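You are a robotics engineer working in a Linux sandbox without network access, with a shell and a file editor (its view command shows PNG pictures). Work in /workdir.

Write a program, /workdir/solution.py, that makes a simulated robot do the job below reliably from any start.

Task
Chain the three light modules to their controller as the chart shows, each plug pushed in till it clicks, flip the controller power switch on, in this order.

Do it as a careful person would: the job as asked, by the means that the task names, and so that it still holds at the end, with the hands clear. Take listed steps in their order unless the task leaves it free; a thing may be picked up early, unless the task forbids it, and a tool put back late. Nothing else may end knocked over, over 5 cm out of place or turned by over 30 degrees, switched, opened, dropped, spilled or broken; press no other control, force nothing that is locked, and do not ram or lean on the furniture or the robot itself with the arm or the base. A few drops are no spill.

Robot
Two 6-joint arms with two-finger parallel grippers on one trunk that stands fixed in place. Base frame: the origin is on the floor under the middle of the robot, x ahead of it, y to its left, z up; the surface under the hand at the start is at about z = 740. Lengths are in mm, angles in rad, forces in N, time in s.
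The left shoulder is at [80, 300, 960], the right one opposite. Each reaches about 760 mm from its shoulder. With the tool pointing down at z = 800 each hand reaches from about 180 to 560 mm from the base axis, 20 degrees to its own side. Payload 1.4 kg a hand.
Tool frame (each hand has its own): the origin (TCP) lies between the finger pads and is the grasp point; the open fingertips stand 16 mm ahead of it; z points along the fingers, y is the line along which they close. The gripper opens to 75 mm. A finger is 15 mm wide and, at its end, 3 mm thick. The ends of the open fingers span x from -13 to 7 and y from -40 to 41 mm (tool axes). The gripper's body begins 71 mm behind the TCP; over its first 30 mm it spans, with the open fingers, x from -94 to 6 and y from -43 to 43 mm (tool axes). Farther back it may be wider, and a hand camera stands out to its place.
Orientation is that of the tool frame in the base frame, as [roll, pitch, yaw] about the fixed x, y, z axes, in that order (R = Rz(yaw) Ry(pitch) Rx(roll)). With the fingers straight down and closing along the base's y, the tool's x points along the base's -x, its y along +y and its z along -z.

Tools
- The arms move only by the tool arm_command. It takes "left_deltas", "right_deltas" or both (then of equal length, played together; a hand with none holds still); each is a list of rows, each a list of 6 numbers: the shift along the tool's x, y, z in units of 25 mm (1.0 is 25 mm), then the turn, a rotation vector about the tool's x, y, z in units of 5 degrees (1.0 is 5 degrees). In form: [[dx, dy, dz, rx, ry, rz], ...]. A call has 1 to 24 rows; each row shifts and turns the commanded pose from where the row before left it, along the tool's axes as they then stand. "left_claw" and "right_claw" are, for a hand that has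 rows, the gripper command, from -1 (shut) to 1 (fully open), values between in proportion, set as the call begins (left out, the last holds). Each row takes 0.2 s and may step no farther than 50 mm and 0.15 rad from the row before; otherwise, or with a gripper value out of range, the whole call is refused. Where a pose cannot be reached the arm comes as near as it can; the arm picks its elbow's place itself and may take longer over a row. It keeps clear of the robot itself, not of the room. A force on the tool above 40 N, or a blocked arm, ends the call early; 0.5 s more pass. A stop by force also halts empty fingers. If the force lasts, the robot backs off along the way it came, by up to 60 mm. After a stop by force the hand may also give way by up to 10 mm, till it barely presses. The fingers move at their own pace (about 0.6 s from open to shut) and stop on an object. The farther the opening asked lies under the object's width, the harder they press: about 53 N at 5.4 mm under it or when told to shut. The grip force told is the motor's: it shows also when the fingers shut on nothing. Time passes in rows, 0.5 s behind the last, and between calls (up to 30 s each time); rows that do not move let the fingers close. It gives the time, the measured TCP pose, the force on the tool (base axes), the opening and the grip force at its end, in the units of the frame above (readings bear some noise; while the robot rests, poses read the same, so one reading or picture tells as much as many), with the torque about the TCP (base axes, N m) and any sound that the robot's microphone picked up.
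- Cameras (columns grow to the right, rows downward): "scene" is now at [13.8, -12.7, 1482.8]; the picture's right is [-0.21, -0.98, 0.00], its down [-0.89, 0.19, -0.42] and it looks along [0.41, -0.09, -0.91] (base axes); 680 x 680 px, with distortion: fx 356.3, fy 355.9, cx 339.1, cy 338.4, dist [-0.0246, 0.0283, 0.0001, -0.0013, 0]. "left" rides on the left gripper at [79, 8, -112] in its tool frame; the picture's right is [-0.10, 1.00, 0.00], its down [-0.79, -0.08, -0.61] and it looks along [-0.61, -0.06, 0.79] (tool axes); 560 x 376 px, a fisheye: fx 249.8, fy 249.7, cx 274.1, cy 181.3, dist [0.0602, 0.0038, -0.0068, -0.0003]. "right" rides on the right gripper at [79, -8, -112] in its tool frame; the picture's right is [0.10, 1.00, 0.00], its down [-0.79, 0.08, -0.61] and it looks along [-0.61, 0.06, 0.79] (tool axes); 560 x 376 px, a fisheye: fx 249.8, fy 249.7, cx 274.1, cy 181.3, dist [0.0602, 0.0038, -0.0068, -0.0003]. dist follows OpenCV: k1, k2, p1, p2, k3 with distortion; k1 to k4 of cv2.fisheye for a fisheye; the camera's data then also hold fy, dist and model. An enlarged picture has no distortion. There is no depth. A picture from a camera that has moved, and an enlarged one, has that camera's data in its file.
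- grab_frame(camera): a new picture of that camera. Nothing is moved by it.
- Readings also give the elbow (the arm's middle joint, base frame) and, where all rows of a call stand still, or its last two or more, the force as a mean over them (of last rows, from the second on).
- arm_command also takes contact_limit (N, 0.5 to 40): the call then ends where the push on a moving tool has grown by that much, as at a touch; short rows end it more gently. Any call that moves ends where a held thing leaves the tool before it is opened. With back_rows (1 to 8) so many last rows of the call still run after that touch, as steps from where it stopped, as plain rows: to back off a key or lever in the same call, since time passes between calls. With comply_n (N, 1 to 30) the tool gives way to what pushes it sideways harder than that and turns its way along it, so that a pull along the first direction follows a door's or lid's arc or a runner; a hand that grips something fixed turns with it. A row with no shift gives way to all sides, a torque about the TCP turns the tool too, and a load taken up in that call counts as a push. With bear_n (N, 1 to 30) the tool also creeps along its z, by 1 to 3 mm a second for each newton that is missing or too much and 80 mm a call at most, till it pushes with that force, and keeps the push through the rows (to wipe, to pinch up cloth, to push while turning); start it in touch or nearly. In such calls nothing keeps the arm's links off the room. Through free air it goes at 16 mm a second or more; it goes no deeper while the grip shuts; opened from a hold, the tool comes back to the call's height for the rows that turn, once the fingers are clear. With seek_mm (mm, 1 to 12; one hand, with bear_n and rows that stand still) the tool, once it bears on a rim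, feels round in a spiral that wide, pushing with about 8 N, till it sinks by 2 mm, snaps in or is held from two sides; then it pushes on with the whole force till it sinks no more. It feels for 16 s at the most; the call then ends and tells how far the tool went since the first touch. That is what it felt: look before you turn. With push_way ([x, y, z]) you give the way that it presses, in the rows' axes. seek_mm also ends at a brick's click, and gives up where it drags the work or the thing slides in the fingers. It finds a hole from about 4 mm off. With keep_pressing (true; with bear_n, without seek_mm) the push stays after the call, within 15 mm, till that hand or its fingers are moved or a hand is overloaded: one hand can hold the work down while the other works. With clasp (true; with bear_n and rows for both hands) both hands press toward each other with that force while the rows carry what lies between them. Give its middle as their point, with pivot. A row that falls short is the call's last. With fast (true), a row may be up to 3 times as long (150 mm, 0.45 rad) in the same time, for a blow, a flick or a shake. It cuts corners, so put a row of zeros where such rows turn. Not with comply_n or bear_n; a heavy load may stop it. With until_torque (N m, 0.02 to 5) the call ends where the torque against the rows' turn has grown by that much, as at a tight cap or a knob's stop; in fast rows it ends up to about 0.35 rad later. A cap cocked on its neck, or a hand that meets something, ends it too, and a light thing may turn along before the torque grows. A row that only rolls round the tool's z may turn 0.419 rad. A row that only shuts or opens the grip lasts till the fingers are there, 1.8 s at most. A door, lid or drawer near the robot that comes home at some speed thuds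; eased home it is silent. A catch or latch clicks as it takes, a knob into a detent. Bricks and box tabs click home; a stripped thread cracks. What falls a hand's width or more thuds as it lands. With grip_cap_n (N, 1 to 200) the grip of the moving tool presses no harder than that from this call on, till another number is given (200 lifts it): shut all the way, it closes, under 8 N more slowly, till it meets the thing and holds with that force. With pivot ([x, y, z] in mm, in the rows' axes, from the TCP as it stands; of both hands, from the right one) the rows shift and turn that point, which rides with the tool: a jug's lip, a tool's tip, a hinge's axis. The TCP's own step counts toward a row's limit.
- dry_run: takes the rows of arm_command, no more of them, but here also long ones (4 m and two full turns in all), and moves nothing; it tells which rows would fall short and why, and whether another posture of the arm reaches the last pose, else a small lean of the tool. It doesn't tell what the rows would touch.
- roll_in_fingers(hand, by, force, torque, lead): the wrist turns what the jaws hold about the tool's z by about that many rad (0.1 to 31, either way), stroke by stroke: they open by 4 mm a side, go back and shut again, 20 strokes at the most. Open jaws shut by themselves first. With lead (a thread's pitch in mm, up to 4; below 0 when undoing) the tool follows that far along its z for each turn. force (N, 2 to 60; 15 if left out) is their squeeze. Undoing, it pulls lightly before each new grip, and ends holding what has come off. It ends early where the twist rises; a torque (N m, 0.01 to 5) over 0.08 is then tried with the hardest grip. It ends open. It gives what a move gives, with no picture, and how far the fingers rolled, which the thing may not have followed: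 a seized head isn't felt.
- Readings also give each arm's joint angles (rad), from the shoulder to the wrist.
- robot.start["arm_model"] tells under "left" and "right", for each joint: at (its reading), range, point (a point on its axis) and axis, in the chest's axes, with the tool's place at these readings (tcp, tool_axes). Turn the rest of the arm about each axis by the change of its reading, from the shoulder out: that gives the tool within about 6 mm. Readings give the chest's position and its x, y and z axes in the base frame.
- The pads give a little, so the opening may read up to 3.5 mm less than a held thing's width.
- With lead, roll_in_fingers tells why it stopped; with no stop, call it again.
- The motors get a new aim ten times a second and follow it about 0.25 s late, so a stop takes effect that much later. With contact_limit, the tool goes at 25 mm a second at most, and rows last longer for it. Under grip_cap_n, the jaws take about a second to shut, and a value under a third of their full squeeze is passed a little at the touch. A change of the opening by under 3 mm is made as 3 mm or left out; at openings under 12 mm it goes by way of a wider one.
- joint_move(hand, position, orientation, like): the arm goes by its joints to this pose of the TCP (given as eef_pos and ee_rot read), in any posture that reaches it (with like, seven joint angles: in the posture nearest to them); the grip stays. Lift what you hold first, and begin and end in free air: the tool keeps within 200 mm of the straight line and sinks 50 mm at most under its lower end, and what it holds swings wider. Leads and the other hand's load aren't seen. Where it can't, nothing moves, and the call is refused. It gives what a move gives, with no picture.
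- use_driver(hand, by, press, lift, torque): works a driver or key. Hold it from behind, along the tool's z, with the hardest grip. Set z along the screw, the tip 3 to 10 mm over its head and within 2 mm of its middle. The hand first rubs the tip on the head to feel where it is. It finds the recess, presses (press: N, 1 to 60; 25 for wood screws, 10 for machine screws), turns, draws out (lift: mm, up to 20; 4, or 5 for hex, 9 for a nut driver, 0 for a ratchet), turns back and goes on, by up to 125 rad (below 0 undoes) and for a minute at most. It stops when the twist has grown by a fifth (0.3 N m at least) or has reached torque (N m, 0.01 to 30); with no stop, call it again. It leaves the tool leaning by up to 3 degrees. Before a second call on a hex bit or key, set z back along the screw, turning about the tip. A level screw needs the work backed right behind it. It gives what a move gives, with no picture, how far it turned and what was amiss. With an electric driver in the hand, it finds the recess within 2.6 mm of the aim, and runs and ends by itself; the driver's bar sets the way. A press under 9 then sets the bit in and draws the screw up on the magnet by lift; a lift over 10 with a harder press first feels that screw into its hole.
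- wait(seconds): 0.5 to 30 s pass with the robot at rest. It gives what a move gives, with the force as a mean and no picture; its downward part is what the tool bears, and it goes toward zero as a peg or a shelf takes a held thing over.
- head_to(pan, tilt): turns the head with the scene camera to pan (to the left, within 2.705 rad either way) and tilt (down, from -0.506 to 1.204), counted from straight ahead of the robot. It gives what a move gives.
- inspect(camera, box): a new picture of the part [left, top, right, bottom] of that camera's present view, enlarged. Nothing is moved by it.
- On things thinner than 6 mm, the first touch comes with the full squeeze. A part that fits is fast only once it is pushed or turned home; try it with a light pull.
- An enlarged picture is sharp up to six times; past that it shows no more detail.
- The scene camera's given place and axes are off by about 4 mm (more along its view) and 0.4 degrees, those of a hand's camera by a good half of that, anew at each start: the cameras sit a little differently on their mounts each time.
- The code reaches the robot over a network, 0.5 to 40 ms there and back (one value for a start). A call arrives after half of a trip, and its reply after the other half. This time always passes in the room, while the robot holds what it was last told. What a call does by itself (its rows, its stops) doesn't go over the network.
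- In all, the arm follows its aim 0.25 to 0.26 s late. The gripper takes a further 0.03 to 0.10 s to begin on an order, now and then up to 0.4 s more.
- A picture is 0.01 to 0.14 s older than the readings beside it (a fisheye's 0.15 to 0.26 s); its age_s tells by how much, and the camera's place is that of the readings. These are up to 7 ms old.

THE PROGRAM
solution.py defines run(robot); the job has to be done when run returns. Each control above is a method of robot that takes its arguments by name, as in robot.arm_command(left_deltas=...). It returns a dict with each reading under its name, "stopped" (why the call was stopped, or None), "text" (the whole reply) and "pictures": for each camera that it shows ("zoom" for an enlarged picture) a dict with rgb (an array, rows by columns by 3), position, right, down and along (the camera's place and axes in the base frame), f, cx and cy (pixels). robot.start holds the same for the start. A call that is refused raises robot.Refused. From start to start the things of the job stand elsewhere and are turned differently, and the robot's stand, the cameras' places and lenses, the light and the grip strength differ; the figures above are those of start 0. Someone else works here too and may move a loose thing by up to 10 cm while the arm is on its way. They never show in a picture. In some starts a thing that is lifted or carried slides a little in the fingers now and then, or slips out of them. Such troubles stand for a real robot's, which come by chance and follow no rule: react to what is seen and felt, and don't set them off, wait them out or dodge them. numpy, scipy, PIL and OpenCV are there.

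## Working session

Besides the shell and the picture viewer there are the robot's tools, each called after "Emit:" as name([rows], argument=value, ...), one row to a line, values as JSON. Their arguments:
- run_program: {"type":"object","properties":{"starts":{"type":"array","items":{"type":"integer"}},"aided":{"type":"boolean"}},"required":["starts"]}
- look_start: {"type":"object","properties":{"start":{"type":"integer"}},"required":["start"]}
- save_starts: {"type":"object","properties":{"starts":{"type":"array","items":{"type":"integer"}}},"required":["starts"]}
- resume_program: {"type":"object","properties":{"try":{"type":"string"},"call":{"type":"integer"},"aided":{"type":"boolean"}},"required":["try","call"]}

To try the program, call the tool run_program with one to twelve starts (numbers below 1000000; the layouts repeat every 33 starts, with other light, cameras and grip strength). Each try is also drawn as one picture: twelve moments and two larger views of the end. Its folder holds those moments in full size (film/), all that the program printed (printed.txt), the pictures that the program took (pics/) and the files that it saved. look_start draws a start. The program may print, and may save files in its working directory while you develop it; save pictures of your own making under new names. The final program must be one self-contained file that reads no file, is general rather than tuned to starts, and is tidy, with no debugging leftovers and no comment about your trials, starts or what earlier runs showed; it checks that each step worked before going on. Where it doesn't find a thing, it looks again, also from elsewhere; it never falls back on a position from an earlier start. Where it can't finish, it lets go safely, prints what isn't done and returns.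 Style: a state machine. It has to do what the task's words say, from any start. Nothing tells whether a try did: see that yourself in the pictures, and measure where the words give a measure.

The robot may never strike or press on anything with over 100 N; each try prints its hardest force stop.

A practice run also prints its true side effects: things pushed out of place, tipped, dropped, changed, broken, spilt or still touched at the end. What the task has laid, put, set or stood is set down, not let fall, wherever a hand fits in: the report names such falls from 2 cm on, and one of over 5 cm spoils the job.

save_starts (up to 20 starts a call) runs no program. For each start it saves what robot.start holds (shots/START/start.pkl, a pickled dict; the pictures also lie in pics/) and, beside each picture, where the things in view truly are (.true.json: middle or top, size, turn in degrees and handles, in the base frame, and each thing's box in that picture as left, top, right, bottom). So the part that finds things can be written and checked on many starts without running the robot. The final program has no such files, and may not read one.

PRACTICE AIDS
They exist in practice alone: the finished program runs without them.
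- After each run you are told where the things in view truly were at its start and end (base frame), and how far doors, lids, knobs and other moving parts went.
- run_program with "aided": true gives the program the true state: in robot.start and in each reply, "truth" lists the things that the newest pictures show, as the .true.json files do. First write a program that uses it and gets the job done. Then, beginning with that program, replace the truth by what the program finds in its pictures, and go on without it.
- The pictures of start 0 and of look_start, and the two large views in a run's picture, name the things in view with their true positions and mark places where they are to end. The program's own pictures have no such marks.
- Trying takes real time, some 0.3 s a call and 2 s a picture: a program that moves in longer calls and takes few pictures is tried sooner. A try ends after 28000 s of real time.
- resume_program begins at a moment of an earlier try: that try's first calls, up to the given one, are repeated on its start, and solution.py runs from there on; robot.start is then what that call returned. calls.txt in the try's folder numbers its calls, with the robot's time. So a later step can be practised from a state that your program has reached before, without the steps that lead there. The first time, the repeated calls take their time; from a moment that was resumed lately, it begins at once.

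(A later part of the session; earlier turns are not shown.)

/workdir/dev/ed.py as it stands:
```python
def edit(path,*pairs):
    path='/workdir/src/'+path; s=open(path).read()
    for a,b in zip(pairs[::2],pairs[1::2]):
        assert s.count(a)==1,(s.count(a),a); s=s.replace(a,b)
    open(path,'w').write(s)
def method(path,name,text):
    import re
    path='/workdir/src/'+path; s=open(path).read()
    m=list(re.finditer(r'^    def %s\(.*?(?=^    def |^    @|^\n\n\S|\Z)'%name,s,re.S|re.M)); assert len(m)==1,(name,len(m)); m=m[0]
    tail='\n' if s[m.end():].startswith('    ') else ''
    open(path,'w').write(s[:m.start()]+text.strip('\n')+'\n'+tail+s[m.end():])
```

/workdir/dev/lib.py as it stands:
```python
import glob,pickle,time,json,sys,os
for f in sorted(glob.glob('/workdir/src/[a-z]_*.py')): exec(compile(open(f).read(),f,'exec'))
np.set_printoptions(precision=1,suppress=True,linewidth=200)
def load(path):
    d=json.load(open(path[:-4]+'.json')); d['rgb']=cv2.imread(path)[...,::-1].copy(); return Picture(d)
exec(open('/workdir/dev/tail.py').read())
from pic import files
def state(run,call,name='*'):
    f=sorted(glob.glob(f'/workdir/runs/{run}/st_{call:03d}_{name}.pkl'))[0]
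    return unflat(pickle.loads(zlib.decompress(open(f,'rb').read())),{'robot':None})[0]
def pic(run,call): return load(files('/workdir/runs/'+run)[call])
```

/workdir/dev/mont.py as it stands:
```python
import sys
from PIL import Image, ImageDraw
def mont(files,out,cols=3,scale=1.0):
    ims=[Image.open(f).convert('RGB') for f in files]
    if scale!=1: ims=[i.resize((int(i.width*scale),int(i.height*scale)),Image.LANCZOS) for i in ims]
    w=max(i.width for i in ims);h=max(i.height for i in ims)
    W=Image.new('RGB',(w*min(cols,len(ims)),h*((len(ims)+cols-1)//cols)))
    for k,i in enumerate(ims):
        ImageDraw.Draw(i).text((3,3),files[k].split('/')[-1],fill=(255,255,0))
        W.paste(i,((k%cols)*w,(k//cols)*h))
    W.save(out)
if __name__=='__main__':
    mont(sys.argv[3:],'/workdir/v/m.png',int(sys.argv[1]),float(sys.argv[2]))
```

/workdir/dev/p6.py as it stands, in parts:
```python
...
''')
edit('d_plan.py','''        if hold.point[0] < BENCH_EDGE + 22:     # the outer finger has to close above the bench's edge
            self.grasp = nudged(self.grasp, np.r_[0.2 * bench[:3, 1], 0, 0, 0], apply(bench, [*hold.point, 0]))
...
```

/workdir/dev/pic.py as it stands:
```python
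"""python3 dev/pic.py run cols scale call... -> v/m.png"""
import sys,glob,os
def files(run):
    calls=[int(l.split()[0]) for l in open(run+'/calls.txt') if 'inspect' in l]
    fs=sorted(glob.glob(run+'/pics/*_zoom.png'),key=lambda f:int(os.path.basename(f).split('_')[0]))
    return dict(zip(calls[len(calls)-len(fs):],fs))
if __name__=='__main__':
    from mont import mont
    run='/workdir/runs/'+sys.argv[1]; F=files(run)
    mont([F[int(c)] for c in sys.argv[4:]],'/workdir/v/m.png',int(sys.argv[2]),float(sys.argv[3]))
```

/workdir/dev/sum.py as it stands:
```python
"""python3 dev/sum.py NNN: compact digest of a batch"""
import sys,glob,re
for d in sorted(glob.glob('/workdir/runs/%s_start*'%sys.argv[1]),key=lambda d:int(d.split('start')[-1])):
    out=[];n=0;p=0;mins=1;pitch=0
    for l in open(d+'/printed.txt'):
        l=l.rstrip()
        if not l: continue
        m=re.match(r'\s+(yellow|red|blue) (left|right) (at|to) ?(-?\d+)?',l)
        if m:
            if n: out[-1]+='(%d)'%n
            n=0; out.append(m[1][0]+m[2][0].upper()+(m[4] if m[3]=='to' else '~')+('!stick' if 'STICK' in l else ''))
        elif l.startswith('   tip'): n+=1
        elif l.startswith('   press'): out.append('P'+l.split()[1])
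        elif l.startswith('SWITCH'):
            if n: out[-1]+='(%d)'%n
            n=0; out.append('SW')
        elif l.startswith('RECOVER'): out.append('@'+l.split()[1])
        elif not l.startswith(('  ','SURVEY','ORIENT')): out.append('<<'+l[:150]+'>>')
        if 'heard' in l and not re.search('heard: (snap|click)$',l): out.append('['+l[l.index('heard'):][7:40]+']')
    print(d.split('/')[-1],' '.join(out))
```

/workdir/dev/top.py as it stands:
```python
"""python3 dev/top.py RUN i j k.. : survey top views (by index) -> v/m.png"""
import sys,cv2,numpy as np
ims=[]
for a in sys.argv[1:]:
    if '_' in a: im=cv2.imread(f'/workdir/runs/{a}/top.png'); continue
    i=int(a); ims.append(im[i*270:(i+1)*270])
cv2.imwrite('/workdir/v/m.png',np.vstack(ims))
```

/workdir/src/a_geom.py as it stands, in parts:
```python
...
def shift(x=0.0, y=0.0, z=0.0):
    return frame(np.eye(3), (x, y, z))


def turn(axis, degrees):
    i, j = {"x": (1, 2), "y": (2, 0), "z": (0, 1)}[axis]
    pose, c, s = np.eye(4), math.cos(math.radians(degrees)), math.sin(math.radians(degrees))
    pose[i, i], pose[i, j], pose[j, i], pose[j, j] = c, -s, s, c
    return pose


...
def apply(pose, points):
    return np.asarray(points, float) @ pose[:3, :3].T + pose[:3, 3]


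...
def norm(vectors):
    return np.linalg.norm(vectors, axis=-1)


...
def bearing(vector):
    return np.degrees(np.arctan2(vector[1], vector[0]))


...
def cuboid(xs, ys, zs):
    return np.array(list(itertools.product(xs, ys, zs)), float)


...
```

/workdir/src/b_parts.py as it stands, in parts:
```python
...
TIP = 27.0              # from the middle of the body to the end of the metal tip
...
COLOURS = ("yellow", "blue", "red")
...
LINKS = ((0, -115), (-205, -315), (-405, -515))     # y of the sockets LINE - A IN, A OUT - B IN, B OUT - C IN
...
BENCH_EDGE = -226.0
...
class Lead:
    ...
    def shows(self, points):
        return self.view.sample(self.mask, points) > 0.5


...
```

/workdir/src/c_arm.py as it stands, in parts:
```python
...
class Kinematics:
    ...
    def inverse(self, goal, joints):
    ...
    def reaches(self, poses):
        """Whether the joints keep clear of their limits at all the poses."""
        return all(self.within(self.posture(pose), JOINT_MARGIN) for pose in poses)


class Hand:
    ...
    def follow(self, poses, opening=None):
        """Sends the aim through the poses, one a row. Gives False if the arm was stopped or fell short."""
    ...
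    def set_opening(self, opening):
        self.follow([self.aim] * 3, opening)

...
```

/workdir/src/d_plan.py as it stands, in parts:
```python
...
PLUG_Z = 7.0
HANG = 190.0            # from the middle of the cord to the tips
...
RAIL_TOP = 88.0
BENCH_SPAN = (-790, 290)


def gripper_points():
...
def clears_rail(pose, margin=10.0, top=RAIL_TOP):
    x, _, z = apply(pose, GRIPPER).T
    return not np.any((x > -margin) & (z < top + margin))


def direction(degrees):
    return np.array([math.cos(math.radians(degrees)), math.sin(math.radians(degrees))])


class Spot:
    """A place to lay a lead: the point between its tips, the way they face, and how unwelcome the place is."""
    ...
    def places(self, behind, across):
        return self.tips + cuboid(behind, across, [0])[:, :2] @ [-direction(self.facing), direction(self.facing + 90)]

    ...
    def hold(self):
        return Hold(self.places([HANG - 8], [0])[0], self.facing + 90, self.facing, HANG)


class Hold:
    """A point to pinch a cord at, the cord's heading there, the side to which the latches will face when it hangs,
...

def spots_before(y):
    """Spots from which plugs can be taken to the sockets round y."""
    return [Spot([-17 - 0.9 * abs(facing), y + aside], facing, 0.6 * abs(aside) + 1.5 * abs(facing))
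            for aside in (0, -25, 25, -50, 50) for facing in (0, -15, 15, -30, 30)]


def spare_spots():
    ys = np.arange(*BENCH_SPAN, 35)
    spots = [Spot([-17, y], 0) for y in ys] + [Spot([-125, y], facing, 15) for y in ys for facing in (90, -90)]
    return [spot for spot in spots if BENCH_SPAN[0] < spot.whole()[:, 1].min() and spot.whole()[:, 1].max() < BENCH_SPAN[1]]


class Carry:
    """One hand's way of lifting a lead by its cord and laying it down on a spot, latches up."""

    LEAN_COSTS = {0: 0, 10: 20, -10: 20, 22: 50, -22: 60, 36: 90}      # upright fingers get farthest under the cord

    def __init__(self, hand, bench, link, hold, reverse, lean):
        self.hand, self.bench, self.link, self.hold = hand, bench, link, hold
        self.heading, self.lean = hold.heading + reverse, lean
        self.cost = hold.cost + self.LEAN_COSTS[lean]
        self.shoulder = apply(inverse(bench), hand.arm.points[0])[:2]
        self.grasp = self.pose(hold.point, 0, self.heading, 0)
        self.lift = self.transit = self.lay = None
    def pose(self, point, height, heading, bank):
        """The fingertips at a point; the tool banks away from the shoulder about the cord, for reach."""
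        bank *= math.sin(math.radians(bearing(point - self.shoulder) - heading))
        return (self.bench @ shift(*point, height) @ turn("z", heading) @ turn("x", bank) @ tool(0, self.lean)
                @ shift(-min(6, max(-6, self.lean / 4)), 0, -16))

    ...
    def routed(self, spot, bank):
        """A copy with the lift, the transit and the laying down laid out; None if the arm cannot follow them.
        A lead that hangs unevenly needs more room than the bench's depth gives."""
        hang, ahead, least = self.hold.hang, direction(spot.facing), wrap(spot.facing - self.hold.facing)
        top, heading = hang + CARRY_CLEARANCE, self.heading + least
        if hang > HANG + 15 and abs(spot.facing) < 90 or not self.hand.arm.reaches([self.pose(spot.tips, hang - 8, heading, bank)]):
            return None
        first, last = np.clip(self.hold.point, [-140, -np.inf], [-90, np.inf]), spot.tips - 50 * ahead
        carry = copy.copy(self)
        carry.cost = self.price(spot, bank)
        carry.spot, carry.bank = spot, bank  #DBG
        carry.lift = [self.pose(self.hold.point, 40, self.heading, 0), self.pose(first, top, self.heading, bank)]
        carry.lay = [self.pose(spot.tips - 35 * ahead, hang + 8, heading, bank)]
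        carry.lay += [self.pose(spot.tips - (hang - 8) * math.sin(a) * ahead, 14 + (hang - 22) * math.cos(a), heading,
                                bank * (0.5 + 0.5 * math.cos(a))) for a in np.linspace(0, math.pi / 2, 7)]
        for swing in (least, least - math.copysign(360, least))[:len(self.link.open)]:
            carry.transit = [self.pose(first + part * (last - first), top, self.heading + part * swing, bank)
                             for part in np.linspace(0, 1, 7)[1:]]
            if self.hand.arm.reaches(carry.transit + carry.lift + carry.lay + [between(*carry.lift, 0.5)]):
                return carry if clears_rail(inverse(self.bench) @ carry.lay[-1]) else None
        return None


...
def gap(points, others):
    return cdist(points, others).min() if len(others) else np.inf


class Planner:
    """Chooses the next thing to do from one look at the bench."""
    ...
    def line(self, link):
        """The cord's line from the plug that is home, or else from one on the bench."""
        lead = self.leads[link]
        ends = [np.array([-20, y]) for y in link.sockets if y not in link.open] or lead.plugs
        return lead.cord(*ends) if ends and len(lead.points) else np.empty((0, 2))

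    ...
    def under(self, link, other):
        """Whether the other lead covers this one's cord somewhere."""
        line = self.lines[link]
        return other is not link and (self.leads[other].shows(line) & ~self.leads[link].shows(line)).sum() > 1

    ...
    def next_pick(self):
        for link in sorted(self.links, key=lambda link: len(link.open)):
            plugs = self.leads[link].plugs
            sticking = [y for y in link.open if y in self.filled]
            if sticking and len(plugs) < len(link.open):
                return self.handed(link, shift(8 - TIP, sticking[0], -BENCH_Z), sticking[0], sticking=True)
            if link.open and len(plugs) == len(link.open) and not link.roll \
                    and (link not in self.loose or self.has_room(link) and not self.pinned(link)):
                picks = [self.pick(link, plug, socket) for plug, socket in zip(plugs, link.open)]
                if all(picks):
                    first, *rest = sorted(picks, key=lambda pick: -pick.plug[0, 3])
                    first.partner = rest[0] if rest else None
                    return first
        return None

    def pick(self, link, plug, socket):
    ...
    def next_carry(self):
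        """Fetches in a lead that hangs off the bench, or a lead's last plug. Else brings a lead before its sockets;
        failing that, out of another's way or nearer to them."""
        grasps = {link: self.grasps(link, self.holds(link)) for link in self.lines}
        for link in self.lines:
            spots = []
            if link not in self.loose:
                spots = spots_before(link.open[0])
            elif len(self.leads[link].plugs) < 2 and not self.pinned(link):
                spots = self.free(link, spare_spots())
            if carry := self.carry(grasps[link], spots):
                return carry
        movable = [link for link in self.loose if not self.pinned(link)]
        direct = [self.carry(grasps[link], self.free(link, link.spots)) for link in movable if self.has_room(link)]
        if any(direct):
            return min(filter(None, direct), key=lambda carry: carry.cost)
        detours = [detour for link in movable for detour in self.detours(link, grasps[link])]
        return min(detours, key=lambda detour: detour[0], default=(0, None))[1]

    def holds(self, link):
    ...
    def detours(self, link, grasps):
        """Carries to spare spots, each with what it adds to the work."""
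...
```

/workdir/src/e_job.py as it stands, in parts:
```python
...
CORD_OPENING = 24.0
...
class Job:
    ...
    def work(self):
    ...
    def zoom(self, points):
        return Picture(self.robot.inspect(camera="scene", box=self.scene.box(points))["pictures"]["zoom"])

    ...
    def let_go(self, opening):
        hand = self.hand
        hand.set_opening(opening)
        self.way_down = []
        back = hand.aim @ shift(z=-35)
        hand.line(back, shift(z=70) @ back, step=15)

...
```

```bash
cd /workdir; python3 dev/sum.py 031; grep -v '^ *$' runs/031_start105/printed.txt | grep -v '   tip\|   miss\|   plug' | cut -c1-150 | head -50
```

```text
031_start100 bR~ rL~ rR-405(6) rR-515(7) yL~ yL0(8) yL-115(6) bR~ bL-205(7) bR-315(4) SW P10 P18
031_start102 rR~ yL~ <<carry: the cord slipped out of the fingers>> @48 yL-115(6) yL0(6) bR~ bR-315(6) bR-205(6) rR~ rR-515(8) rR-405(6) SW P10
031_start104 yR~ bR~ bR-205(6) bR-315(7) rR~ rR-405(9) rR-515(7) yR~ yR-115(6) yL0(6) SW P10
031_start105 rR~ yR~ bR~ bL-205(6) bR-315(6) rR~ rR-405(5) rR-515 <<survey: no lead can be taken as they lie>> @246 <<survey: no lead can be taken as they lie>> @254 <<survey: no lead can be taken as they lie>> @262 <<survey: no lead can be taken as they lie>> @270 <<survey: no lead can be taken as they lie>> @278 <<survey: no lead can be taken as they lie>> @286 <<survey: no lead can be taken as they lie>> @294 <<survey: no lead can be taken as they lie>> @302 <<Not done: 2 of the yellow lead's plugs.>> <<Not done: the controller is not switched on.>>
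031_start122 bR~ rL~ rR-405(6) rR-515(6) yL~ yL0(7) yL-115(7) bR~ bR-315(6) bL-205(6) SW P10 P18
031_start123 rR~ yR~ yR-115(8) yL0(6) bR~ bR-315(6) bR-205(6) rR~ rR-405(8) rR-515(6) SW P10 P18
031_start127 bR~ yL~ rR~ yL0(8) rR-405(7) rR-515(6) yL~ yL~ yL~ yL~ yL~ yL~ yL~ yL~ yR-115(6) bR~ bR-205(6) bR-315(7) SW P10 P18 P28
031_start128 yR~ bR~ bR-205(6) bR-315(6) rR~ rR-405(6) rR-515(8) yR~ yR-115(8) yL0(6) SW P10
ORIENT 0
SURVEY 8
   [('y', [[-144, -143, 78], [-44, -157, 80]]), ('b', [[-170, -422, -102], [-72, -437, -100]]), ('r', [[-89, 82, 122], [-172, 28, 122]])] []
   red right at [-70.8 -71.9] facing 107 hang 205 lean 36 bank 25 cost 120 -> [ -17. -685.] 0
   cord [18.  3.] 0.92 down [ 1.8  1.9 -6.9] tilt 0.00 | #19 op1.5  
   cord gap 0.9 | #21 op1.5  
   cord gap 0.8 | #26 op0.9  
SURVEY 30
   [('y', [[-142, -151, 76], [-44, -157, 80]]), ('b', [[-170, -422, -102], [-72, -437, -100]]), ('r', [[-88, -624, 2], [-66, -714, 12]])] []
   yellow right at [-149.3 -272.5] facing 33 hang 235 lean 0 bank 60 cost 100 -> [-125.   15.] 90
   cord [11. -1.] 0.81 down [ 2.  -3.1  0.6] tilt 0.00 | #41 op2.7  
   cord gap 0.8 | #43 op2.7  
   cord gap 0.9 | #47 op2.7  
SURVEY 51
   [('y', []), ('b', [[-170, -422, -102], [-72, -437, -100]]), ('r', [[-89, -624, 2], [-66, -713, 12]])] []
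   blue right at [ -95.2 -289. ] facing -89 hang 190 lean 10 bank 25 cost 27 -> [ -17. -260.] 0
   cord [14. -1.] 0.93 down [ 2.9  2.7 -0.7] tilt 0.00 | #62 op3.3  
   cord gap 0.9 | #64 op3.3  
   cord gap 0.7 | #68 op3.3  
SURVEY 72
   [('y', []), ('b', [[-62, -220, -6], [-77, -310, 2]]), ('r', [[-88, -624, 2], [-66, -713, 12]])] []
   blue left to -205 
SURVEY 115
   [('y', []), ('b', [[-71, -312, -16]]), ('r', [[-88, -624, 2], [-66, -713, 12]])] [-205]
   blue right to -315 
SURVEY 150
   [('y', []), ('r', [[-89, -624, 2], [-66, -713, 12]])] [-205, -315]
   red right at [-218.4 -691.5] facing 11 hang 190 lean 0 bank 0 cost 9 -> [ -17. -460.] 0
   cord [ 5. -9.] 0.78 down [ 0.4  1.6 -0.2] tilt 0.08 | #161 op2.4  
   cord gap 1.0 | #163 op2.4  
   cord gap 0.9 | #167 op2.4  
SURVEY 171
   [('y', []), ('r', [[-69, -405, -4], [-70, -524, -6]])] [-205, -315]
   red right to -405 
SURVEY 208
   [('y', []), ('r', [[-66, -525, -18]])] [-205, -315, -405]
   red right to -515 
SURVEY 242
   [('y', [])] [-205, -315, -405, -515]
survey: no lead can be taken as they lie
RECOVER 246
ORIENT 246
SURVEY 251
   [('y', [])] [-205, -315, -405, -515]
survey: no lead can be taken as they lie
RECOVER 254
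ORIENT 254
SURVEY 259
   [('y', [])] [-205, -315, -405, -515]
survey: no lead can be taken as they lie
```

```bash
cd /workdir/dev; python3 top.py 031_start105 0 1 2; cp ../v/m.png ../v/m1.png; python3 -c "
from pic import files
print(sorted(files('/workdir/runs/031_start105'))[:30])"; python3 pic.py 031_start105 3 0.6 43 45 47; grep -v '^ *$' ../runs/031_start102/printed.txt | sed -n 8,22p | cut -c1-170;  grep -v '^ *$' ../runs/031_start127/printed.txt | grep -v '   tip\|   miss\|   plug\|cord gap\|SURVEY\|  cord' | cut -c1-150 | head -40
```

```text
[5, 6, 7, 8, 9, 10, 11, 15, 21, 23, 26, 32, 33, 34, 37, 43, 45, 47, 53, 54, 55, 58, 64, 66, 68, 75, 76, 77, 80, 82]
SURVEY 30
   [('y', [[-44, -133, 114], [-132, -175, 110]]), ('b', [[-37, -496, -70], [-131, -530, -70]]), ('r', [[-80, -627, -22], [-69, -677, 10]])] []
   yellow left at [ -45.5 -286. ] facing 90 hang 205 lean 36 bank 25 cost 120 -> [-17.  -57.5] 0
   cord [14. -7.] 1.0 down [-0.6  0.6 -5. ] tilt 0.00 | #42 op0.8  
   cord gap 0.7 | #44 op0.6  
   cord gap 1.0 | #48 op0.0  
carry: the cord slipped out of the fingers
RECOVER 48
ORIENT 52
SURVEY 59
   [('y', [[-77, 19, 8], [-58, -68, 14]]), ('b', [[-37, -495, -70], [-131, -529, -68]]), ('r', [[-79, -627, -24], [-69, -677, 10]])] []
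   yellow left to -115 
   plug [-1.  -4.5  3.1  0.8  0.1 -5.2] 0.99 0.91 0.62 0.42 | #67 op34.0  
   plug [-2.2 -4.5  2.9  0.8  0.5 -3.1] 0.99 0.91 0.70 0.51 | #73 op34.0  
   miss [-0.3  0.9 -0.1] 1.0 | #75 op33.8  
ORIENT 0
   [('y', [[-154, -137, 66], [-62, -176, 66]]), ('b', [[-72, -489, -52], [-152, -549, -52]]), ('r', [[-151, -36, 76], [-53, -57, 76]])] []
   blue right at [-199.9 -401.9] facing -43 hang 190 lean 0 bank 45 cost 28 -> [-125. -755.] -90
   [('y', [[-154, -137, 66], [-62, -176, 66]]), ('b', [[-173, -705, -86], [-72, -712, -92]]), ('r', [[-151, -37, 76], [-53, -58, 76]])] []
   yellow left at [-166.  -288.4] facing 67 hang 190 lean 36 bank 45 cost 103 -> [-17.  50.] 0
   [('y', [[-49, 29, -40], [-69, -17, -16]]), ('b', [[-172, -705, -86], [-72, -712, -92]]), ('r', [[-151, -38, 76], [-53, -58, 76]])] []
   red right at [-136.4 -187.1] facing 78 hang 190 lean 0 bank 25 cost 7 -> [ -17. -460.] 0
   [('y', [[-49, 29, -40], [-69, -17, -16]]), ('b', [[-172, -705, -86], [-72, -712, -92]]), ('r', [[-50, -408, -2], [-52, -501, 6]])] []
   yellow left to 0 
   [('y', [[-34, -46, 22]]), ('b', [[-172, -705, -86], [-72, -712, -92]]), ('r', [[-50, -408, -2], [-52, -501, 6]])] [0]
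   red right to -405 
   [('y', [[-34, -46, 22]]), ('b', [[-173, -705, -86], [-72, -712, -92]]), ('r', [[-48, -502, -4]])] [0, -405]
   red right to -515 
   [('y', [[-34, -46, 22]]), ('b', [[-173, -705, -86], [-72, -712, -92]])] [0, -405, -515]
   yellow left at [-100.   -69.3] facing 15 hang 103 lean 10 bank 60 cost 128 -> [ -17. -115.] 0
   [('y', [[-27, -84, 8]]), ('b', [[-172, -705, -86], [-72, -712, -92]])] [0, -405, -515]
   yellow left at [-96.6 -92. ] facing 1 hang 105 lean 10 bank 60 cost 130 -> [ -17. -115.] 0
   [('y', [[-28, -90, 4]]), ('b', [[-172, -705, -86], [-72, -712, -92]])] [0, -405, -515]
   yellow left at [-97.7 -92. ] facing 0 hang 104 lean 10 bank 60 cost 129 -> [ -17. -115.] 0
   [('y', [[-27, -84, 10]]), ('b', [[-172, -705, -86], [-72, -712, -92]])] [0, -405, -515]
   yellow left at [-95.2 -93. ] facing 1 hang 102 lean 10 bank 60 cost 127 -> [ -17. -115.] 0
   [('y', [[-27, -90, 2]]), ('b', [[-172, -705, -86], [-72, -712, -92]])] [0, -405, -515]
   yellow left at [-96.5 -92. ] facing 0 hang 103 lean 10 bank 60 cost 128 -> [ -17. -115.] 0
   [('y', [[-27, -94, 0]]), ('b', [[-172, -705, -86], [-72, -712, -92]])] [0, -405, -515]
   yellow left at [-96.6 -92.2] facing -3 hang 102 lean 10 bank 60 cost 127 -> [ -17. -115.] 0
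   [('y', [[-26, -81, 6]]), ('b', [[-172, -705, -86], [-72, -712, -92]])] [0, -405, -515]
   yellow left at [-96.2 -87.9] facing 2 hang 105 lean 10 bank 60 cost 130 -> [ -17. -115.] 0
   [('y', [[-28, -92, 2]]), ('b', [[-172, -705, -86], [-72, -712, -92]])] [0, -405, -515]
   yellow left at [-98.5 -93. ] facing 0 hang 105 lean 10 bank 60 cost 130 -> [ -17. -115.] 0
   [('y', [[-29, -95, 0]]), ('b', [[-172, -705, -86], [-72, -712, -92]])] [0, -405, -515]
   yellow right to -115 
   [('b', [[-172, -705, -86], [-72, -712, -92]])] [0, -115, -405, -515]
   blue right at [-119.9 -565. ] facing -87 hang 190 lean 0 bank 45 cost 13 -> [ -17. -260.] 0
   [('b', [[-51, -213, -2], [-55, -310, 6]])] [0, -115, -405, -515]
   blue right to -205 
   [('b', [[-52, -310, -6]])] [0, -115, -205, -405, -515]
   blue right to -315 
   [] [0, -115, -205, -315, -405, -515]
SWITCH 513
   rocker 36 [-2.1 -6.8  6.3 -1.2 -1.8  1.2] 1.0 | #516 op0.0  
```

View /workdir/v/m1.png

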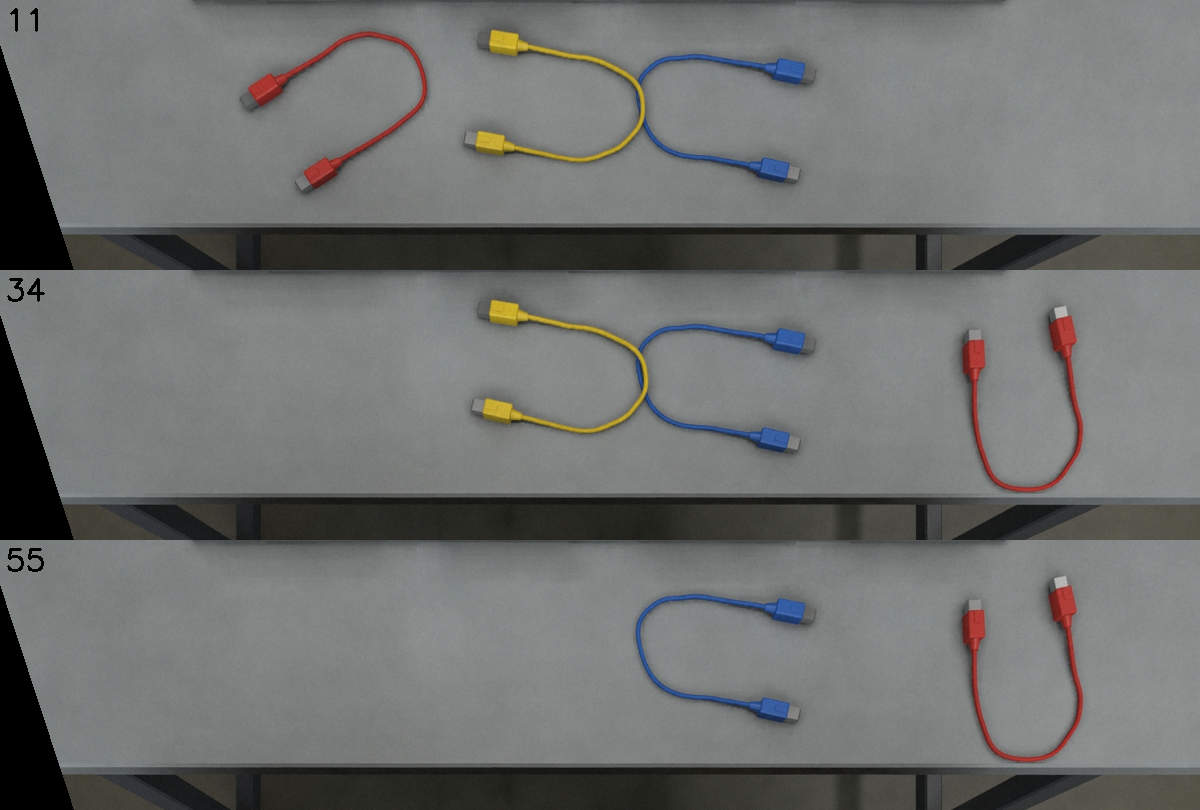

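```bash
cd /workdir/dev; sed -n 41,53p ../runs/031_start105/calls.txt; ls ../runs/031_start105/film; python3 - <<'E'
exec(open('lib.py').read())
from mont import mont
F=files('/workdir/runs/031_start105')
mont([F[c] for c in (43,45,47)]+sorted(glob.glob('/workdir/runs/031_start105/film/*'))[1:4],'/workdir/v/m.png',3,0.6)
job=state('031_start105',43); c=job.plan
print(c.heading,c.hold.heading,c.hold.facing)
for p in c.lift+c.transit+c.lay: q=inverse(job.bench)@p; print(apply(q,[0,0,16]), q[:3,2].round(2).tolist(), q[:3,0].round(2).tolist())
E
```

```text
41 68.5 s arm_command
42 70.6 s arm_command
43 70.6 s inspect
44 74.8 s arm_command
45 74.8 s inspect
46 78.2 s arm_command
47 78.2 s inspect
48 83.5 s arm_command
49 86.0 s arm_command
50 87.3 s arm_command
51 89.7 s arm_command
52 95.0 s arm_command
53 95.0 s inspect
00_0s.png
01_20s.png
02_46s.png
03_75s.png
04_101s.png
05_135s.png
06_170s.png
07_215s.png
08_268s.png
09_331s.png
10_352s.png
11_359s.png
-56.451426416897405 -56.451426416897405 33.548573583102595
[-149.3 -272.5   40. ] [0.0, -0.0, -1.0] [-0.55, 0.83, -0.0]
[-140.  -272.5  277. ] [0.72, 0.48, -0.5] [-0.55, 0.83, -0.0]
[-137.5 -232.9  277. ] [0.63, 0.59, -0.5] [-0.68, 0.73, -0.0]
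[-135.  -193.3  277. ] [0.53, 0.68, -0.5] [-0.79, 0.61, -0.0]
[-132.5 -153.7  277. ] [0.4, 0.75, -0.52] [-0.88, 0.47, -0.0]
[-130.  -114.2  277. ] [0.27, 0.79, -0.55] [-0.95, 0.32, -0.0]
[-127.5  -74.6  277. ] [0.13, 0.8, -0.59] [-0.99, 0.16, -0.0]
[-125.  -35.  277.] [0.0, 0.77, -0.64] [-1.0, 0.0, -0.0]
[-125.  -20.  243.] [0.0, 0.77, -0.63] [-1.0, 0.0, -0.0]
[-125.   15.  227.] [0.0, 0.79, -0.62] [-1.0, 0.0, -0.0]
[-125.   -43.8  219.7] [0.0, 0.76, -0.65] [-1.0, 0.0, -0.0]
[-125.   -98.5  198.5] [0.0, 0.7, -0.71] [-1.0, 0.0, -0.0]
[-125.  -145.5  164.6] [0.0, 0.63, -0.78] [-1.0, 0.0, -0.0]
[-125.  -181.6  120.5] [0.0, 0.54, -0.84] [-1.0, 0.0, -0.0]
[-125.  -204.3   69.1] [0.0, 0.45, -0.89] [-1.0, 0.0, -0.0]
[-125. -212.   14.] [0.0, 0.36, -0.93] [-1.0, 0.0, -0.0]
```

View /workdir/v/m.png

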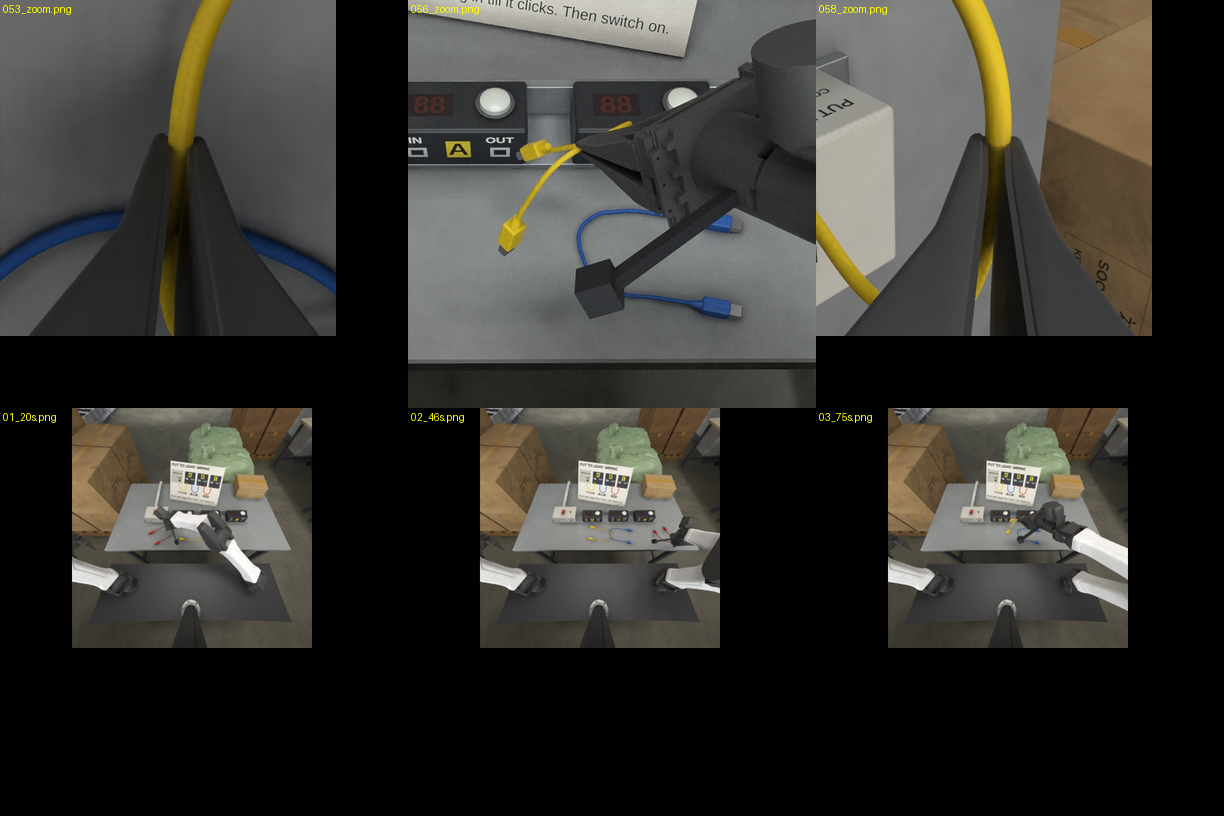

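```bash
cd /workdir; cat > dev/x32.py <<'E'
def experiment(job):
    self=job
    hand, carry = self.hand, self.plan
    def z(): self.zoom(apply(self.bench, cuboid((-330,30),(-260,120),(0,150))))
    hand.line(*carry.lift, step=15)
    hand.line(*carry.transit, step=20); z()
    for p in carry.lay: hand.line(p, step=14); z()
    hand.set_opening(CORD_OPENING); z()
    self.let_go(CORD_OPENING); z()
E
./mk resume 031_start105 43 dev/x32.py
```

```text
runs/031_start105/st_043_CARRY.pkl
1390 solution.py
```

Emit:
resume_program(try="031_start105", call=43)

```text
start 105: the program ran to its end; ended at 96 s after 24 calls; force stops 0; side effects: wj yellow lead a on the floor; wj yellow lead b on the floor; picture: runs/032_start105/film.png
truly, at the start (base frame, mm): yellow patch lead middle [397.0, -29.0, 745.0]; yellow plug middle [361.0, 70.0, 747.0], turned -10.0 degrees; yellow plug middle [461.0, 57.0, 747.0], turned -9.0 degrees; blue patch lead middle [401.0, -131.0, 743.0]; blue plug middle [432.0, -231.0, 747.0], turned 169.0 degrees; blue plug middle [333.0, -215.0, 747.0], turned 167.0 degrees; red patch lead middle [423.0, 189.0, 743.0]; red plug middle [330.0, 240.0, 747.0], turned 33.0 degrees; red plug middle [413.0, 295.0, 747.0], turned 33.0 degrees; controller power switch middle [555.0, 270.0, 819.0], turned to -7.0 degrees (shut -7.0, open 7.0)
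truly, at the end (base frame, mm): yellow patch lead middle [319.0, 177.0, 3.0]; yellow plug middle [243.0, 237.0, 7.0], turned 16.0 degrees; yellow plug middle [319.0, 287.0, 7.0], turned 25.0 degrees; blue patch lead middle [401.0, -131.0, 743.0]; blue plug middle [432.0, -231.0, 747.0], turned 169.0 degrees; blue plug middle [333.0, -215.0, 747.0], turned 167.0 degrees; red patch lead middle [338.0, -473.0, 743.0]; red plug middle [419.0, -414.0, 747.0], turned -88.0 degrees; red plug middle [442.0, -503.0, 747.0], turned -78.0 degrees; controller power switch middle [555.0, 270.0, 819.0], turned to -7.0 degrees (shut -7.0, open 7.0); wiring chart middle [807.0, -37.0, 873.0], turned -103.0 degrees
truly, parts that move: controller power switch turns from -7 (shut) to 7 (open) degrees: -7 at the start, -7 to -7 on the way, -7 at the end
```

```bash
cd /workdir/dev; python3 - <<'E'
from pic import files
from mont import mont
F=files('/workdir/runs/032_start105'); k=[c for c in sorted(F) if c>43]; print(k)
mont([F[c] for c in k],'/workdir/v/m.png',4,0.48)
E
```

```text
[46, 48, 50, 52, 54, 56, 58, 60, 62, 64, 67]
```

View /workdir/v/m.png

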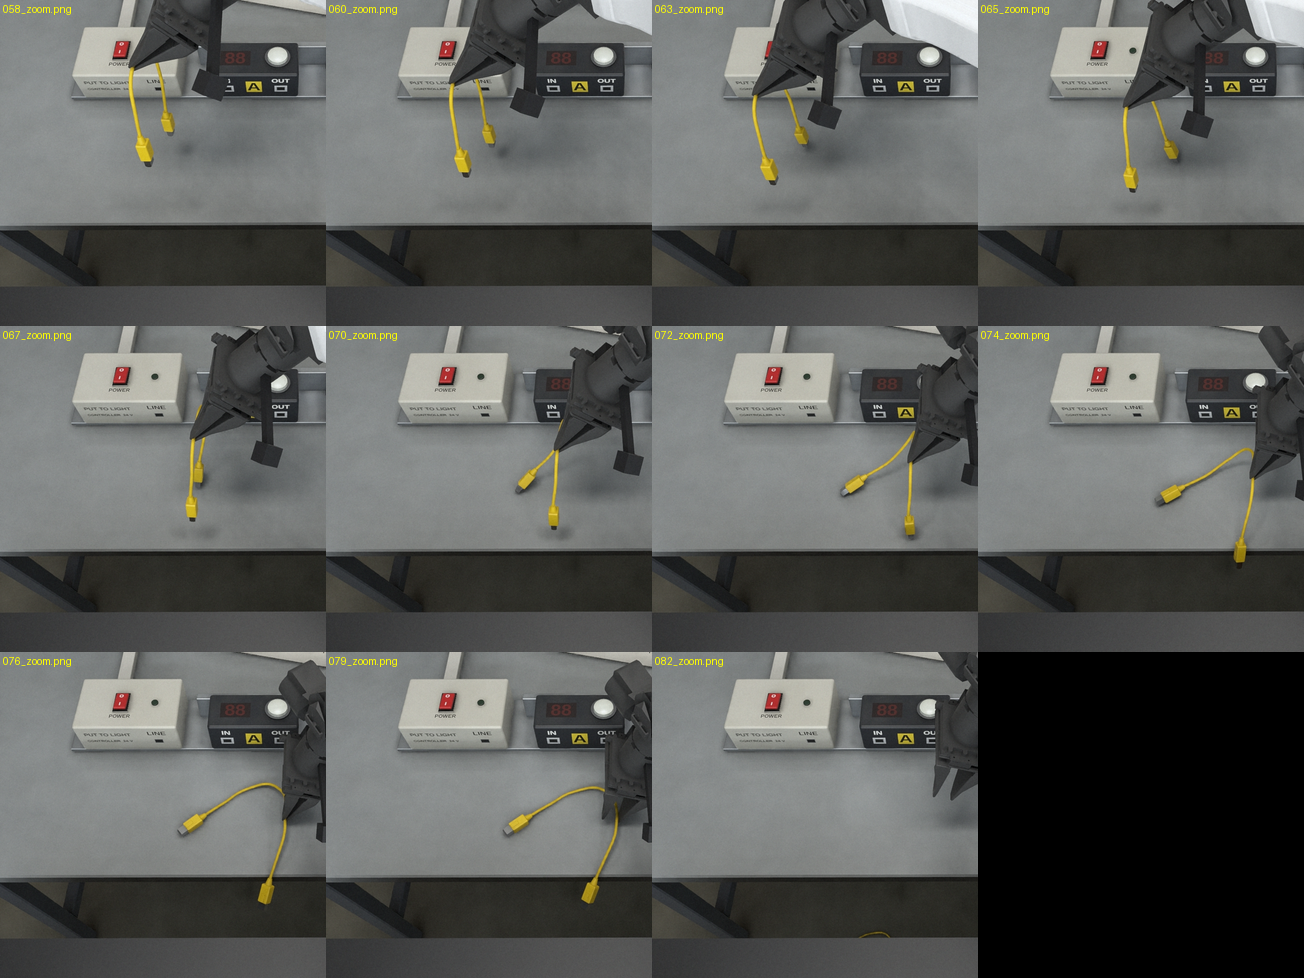

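```bash
cd /workdir/dev
cat > p8.py <<'E'
from ed import *
edit('d_plan.py',
'BENCH_SPAN = (-790, 290)\n','BENCH_SPAN = (-790, 290)\nSLIDES = cuboid((0, -30, 30, -55), (0, -45, 45), [0])[1:, :2]\n',
'''def spots_before(y):
    """Spots from which plugs can be taken to the sockets round y."""
    return [Spot([-17 - 0.9''','''def spots_before(y, x=-17):
    """Spots from which plugs can be taken to the sockets round y."""
    return [Spot([x - 0.9''',
'Spot([-125, y], facing, 15)','Spot([-108, y], facing, 45)',
'{0: 0, 10: 20, -10: 20, 22: 50, -22: 60, 36: 90}','{0: 0, 10: 20, -10: 15, 22: 70, -22: 40}',
'''        """A copy with the lift, the transit and the laying down laid out; None if the arm cannot follow them.
        A lead that hangs unevenly needs more room than the bench's depth gives."""
''','''        """A copy with the lift, the transit and the laying down laid out; None if the arm cannot follow them."""
''',
'if hang > HANG + 15 and abs(spot.facing) < 90 or not self','if not self',
'''        return None


class Link:''','''        return None

    def slid(self, move):
        """A copy that only slides the lead, with its plugs on the bench; None if the arm cannot follow."""
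        carry, start, end = copy.copy(self), self.hold.point, self.hold.point + move
        carry.lift, carry.transit, carry.lay = ([self.pose(point, height, self.heading, 0)]
                                                for point, height in ((start, 30), (end, 30), (end, 6)))
        carry.spot, carry.bank = Spot(move, 999), 0  #DBG
        return carry if self.hand.arm.reaches(carry.transit + carry.lay) and clears_rail(inverse(self.bench) @ carry.lay[0]) else None


class Link:''',
'first, *rest = sorted(picks, key=lambda pick: -pick.plug[0, 3])','''crowding = [max(0, 70 - abs(other[1] - socket)) for other, socket in zip(plugs[::-1], link.open)]
                    first, *rest = (picks[i] for i in np.argsort([2 * crowd - 2 * plug[0] for crowd, plug in zip(crowding, plugs)]))''',
'spots = spots_before(link.open[0])','spots = spots_before(link.open[0], -50)',
'''        detours = [detour for link in movable for detour in self.detours(link, grasps[link])]
        return min(detours, key=lambda detour: detour[0], default=(0, None))[1]
''','''        options = [option for link in movable for option in (self.detours(link, grasps[link]) if grasps[link] else self.slides(link))]
        return min(options, key=lambda option: option[0], default=(0, None))[1]
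''',
'''        failing that, out of another's way or nearer to them."""''','''        failing that, out of another's way, nearer to them, or to where its middle can be taken."""''')
method('d_plan.py','holds','''
    def holds(self, link, most_aside=15, move=np.zeros(2)):
        """A loose lead has to be held near its middle to hang evenly, one that is plugged in just behind its free plug.
        With a move, these are the holds that the lead would offer after it."""
        lead, others, holds = self.leads[link], self.others(link, self.links), []
        line, plugs = self.lines[link] + move, [plug[:2] + move for plug in lead.plugs]
        if len(line) < 60:
            return holds
        headings = np.unwrap(bearing(ndimage.gaussian_filter1d(line, 6, axis=0, order=1, mode="nearest").T), period=360)
        inward = math.copysign(90, headings[-20] - headings[20]) + (180 if link.roll == 180 else 0)
        middle = len(line) // 2 if len(plugs) == 2 else int(HANG - TIP)
        for i in range(middle % 15 + 15, len(line) - 8, 15):
            fingers = apply(shift(*line[i]) @ turn("z", headings[i]), cuboid((-8, 0, 8), (-15, -7, 7, 15), [0]))[:, :2]
            room, overhang, aside = gap(fingers, others), max(0, BENCH_EDGE + 10 - line[i, 0]), abs(i - middle)
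            if room < 4 or overhang > 20 or gap(line[[i]], plugs) < 42 or not lead.shows(line[i - 8:i + 9] - move).all():
                continue
            cost, stretch = 4 * max(0, 18 - room) + 4 * overhang, line[max(0, i - 70):i + 70]
            if link in self.loose and aside <= most_aside:
                holds.append(Hold(line[i], headings[i], headings[i] + inward, HANG + aside, cost + 1.5 * aside, stretch))
            elif link not in self.loose and i > 160:
                hang = min(len(line) - i + 13, 110) if plugs else 110
                holds.append(Hold(line[i], headings[i], headings[i], hang, cost + len(line) - i, stretch))
        return holds
''')
s=open('/workdir/src/d_plan.py').read().rstrip('\n')+'''

    def slides(self, link):
        """Slides after which the cord's middle can be taken, each with what it adds to the work."""
        lead = self.leads[link]
        grasps = sorted(self.grasps(link, self.holds(link, 120)), key=lambda carry: carry.cost)
        for move in SLIDES if grasps else []:
            plugs = np.array(lead.plugs)[:, :2] + move
            after, slide = self.grasps(link, self.holds(link, move=move)), next(filter(None, (carry.slid(move) for carry in grasps)), None)
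            if after and slide and gap(plugs, self.others(link, self.links)) > 25 and (move[0] <= 0 or plugs[:, 0].max() < -30):
                risk = max(0, BENCH_EDGE + 60 - plugs[:, 0].min())
                yield 100 + 0.5 * slide.cost + 0.3 * norm(move) + min(carry.cost for carry in after) + 0.3 * risk ** 2, slide


'''
open('/workdir/src/d_plan.py','w').write(s)
E
python3 p8.py
cat > o12.py <<'E'
"""planner sequence on all 33 layouts, painted from the truth"""
exec(open('/workdir/dev/lib.py').read())
from multiprocessing import Pool
class Rb: pass
rb=Rb(); rb.start=pickle.load(open('/workdir/shots/14/start.pkl','rb'))
H=[Hand(rb,s) for s in ('left','right')]
RGB=dict(yellow=(220,190,40),blue=(40,80,190),red=(200,40,40))
def paint(view,colour,pts,plugs):
    P=lambda p:(np.array(p)-view.corner)[...,::-1].round().astype(np.int32)
    cv2.polylines(view.rgb,[P(pts)],False,RGB[colour],4)
    for x,y,h in plugs: cv2.fillConvexPoly(view.rgb,P(apply(shift(x,y)@turn('z',h),[[-14,-8,0],[14,-8,0],[14,8,0],[-14,8,0]])[:,:2]),RGB[colour])
def U(mid,h,half,depth):
    t=np.linspace(-np.pi/2,np.pi/2,14); f,s=direction(h),direction(h+90)
    pts=np.array([mid-half*s]+[mid-(depth-half+half*np.cos(u))*f+half*np.sin(u)*s for u in t]+[mid+half*s])
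    return pts,[(*pts[0],h),(*pts[-1],h)]
def one(a):
    global TopView
    n,flip=a; t0=time.time(); TV=TopView
    T=json.load(open(glob.glob('/workdir/shots/%d/pics/*scene.true.json'%n)[0])); T=T if isinstance(T,list) else T['things']
    sw=[t for t in T if 'switch' in t['name']][0]['middle']; bench=shift(sw[0]-49,sw[1]-60,740)
    view=TV([],bench@shift(z=PLUG_Z),(-270,0),(BENCH_SPAN[0]-60,BENCH_SPAN[1]+60)); TopView=lambda *a:view; out=[]; W={}
    for c in (('red','yellow','blue'),('blue','yellow','red'))[flip]:
        P=[t for t in T if t['name']==c+' plug']; mid=np.mean([p['middle'][:2] for p in P],0)-bench[:2,3]
        h=bearing(sum(direction(p[KEY]+90) for p in P)); W[c]=U(mid,h,50,146)
    L=[Link(c,s) for c,s in zip(COLOURS,LINKS)]
    for step in range(16):
        view.rgb[:]=130
        for c in W: paint(view,c,*W[c])
        if not any(l.open for l in L): break
        pl=Planner(H,bench,L,[])
        if step==0: out.append(''.join(a.colour[0]+'<'+b.colour[0]+' ' for a in L for b in L if pl.under(a,b)))
        c=pl.next_pick() or pl.next_carry()
        if c is None: out.append('STUCK'); break
        l=c.link; old=W.pop(l.colour)
        if isinstance(c,Pick):
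            l.open=[]; a,b=l.sockets; W[l.colour]=([[0,a],[-120,a],[-165,(a+b)/2],[-120,b],[0,b]],[]); out.append('['+l.colour[0]+']')
        elif c.spot.facing==999:
            m=c.spot.tips; W[l.colour]=(old[0]+m,[(x+m[0],y+m[1],h) for x,y,h in old[1]]); out.append('%s%s SLIDE a%d l%d %d,%d'%(l.colour[0],c.hand.side[0].upper(),c.hold.hang-HANG,c.lean,*m))
        else:
            s=c.spot; W[l.colour]=U(s.places([30],[0])[0],s.facing,42,158)
            out.append('%s%s%s%s b%d>%d%s'%(l.colour[0],c.hand.side[0].upper(),' a15'*int(c.hold.hang>HANG),' l%d'%c.lean if c.lean else '',c.bank,s.tips[1],'/%d'%s.facing if s.facing else ''))
    else: out.append('LOOP')
    TopView=TV
    return '%d%s '%(n,'ab'[flip])+'; '.join(out)
KEY='turn'
if __name__=='__main__':
    ns=[int(a) for a in sys.argv[2:]] or range(33)
    with Pool(2) as p:
        for r in p.imap(one,[(n,int(f)) for n in ns for f in sys.argv[1]]): print(r,flush=True)
E
python3 -c "
import json,glob
T=json.load(open(glob.glob('/workdir/shots/6/pics/*scene.true.json')[0])); print(str(T)[:700])"
```

```text
{'time_s': 0.0, 'things': [{'name': 'yellow patch lead', 'centre': [397.0, -29.0, 745.0], 'corners': [[419.0, -78.0, 746.0], [458.0, 33.0, 747.0], [357.0, 47.0, 747.0], [361.0, -64.0, 745.0]], 'top_z': 747.0, 'box': [339, 338, 386, 376]}, {'name': 'yellow plug', 'centre': [361.0, 70.0, 747.0], 'size': [16.0, 14.0, 51.0], 'yaw': -10.0, 'tilt': 90, 'foot_top_z': [740.0, 754.0], 'box': [322, 361, 339, 370]}, {'name': 'yellow plug', 'centre': [461.0, 57.0, 747.0], 'size': [16.0, 14.0, 51.0], 'yaw': -9.0, 'tilt': 90, 'foot_top_z': [740.0, 754.0], 'box': [331, 332, 348, 340]}, {'name': 'blue patch lead', 'centre': [401.0, -131.0, 743.0], 'corners': [[437.0, -208.0, 747.0], [441.0, -94.0, 742.0], [
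```

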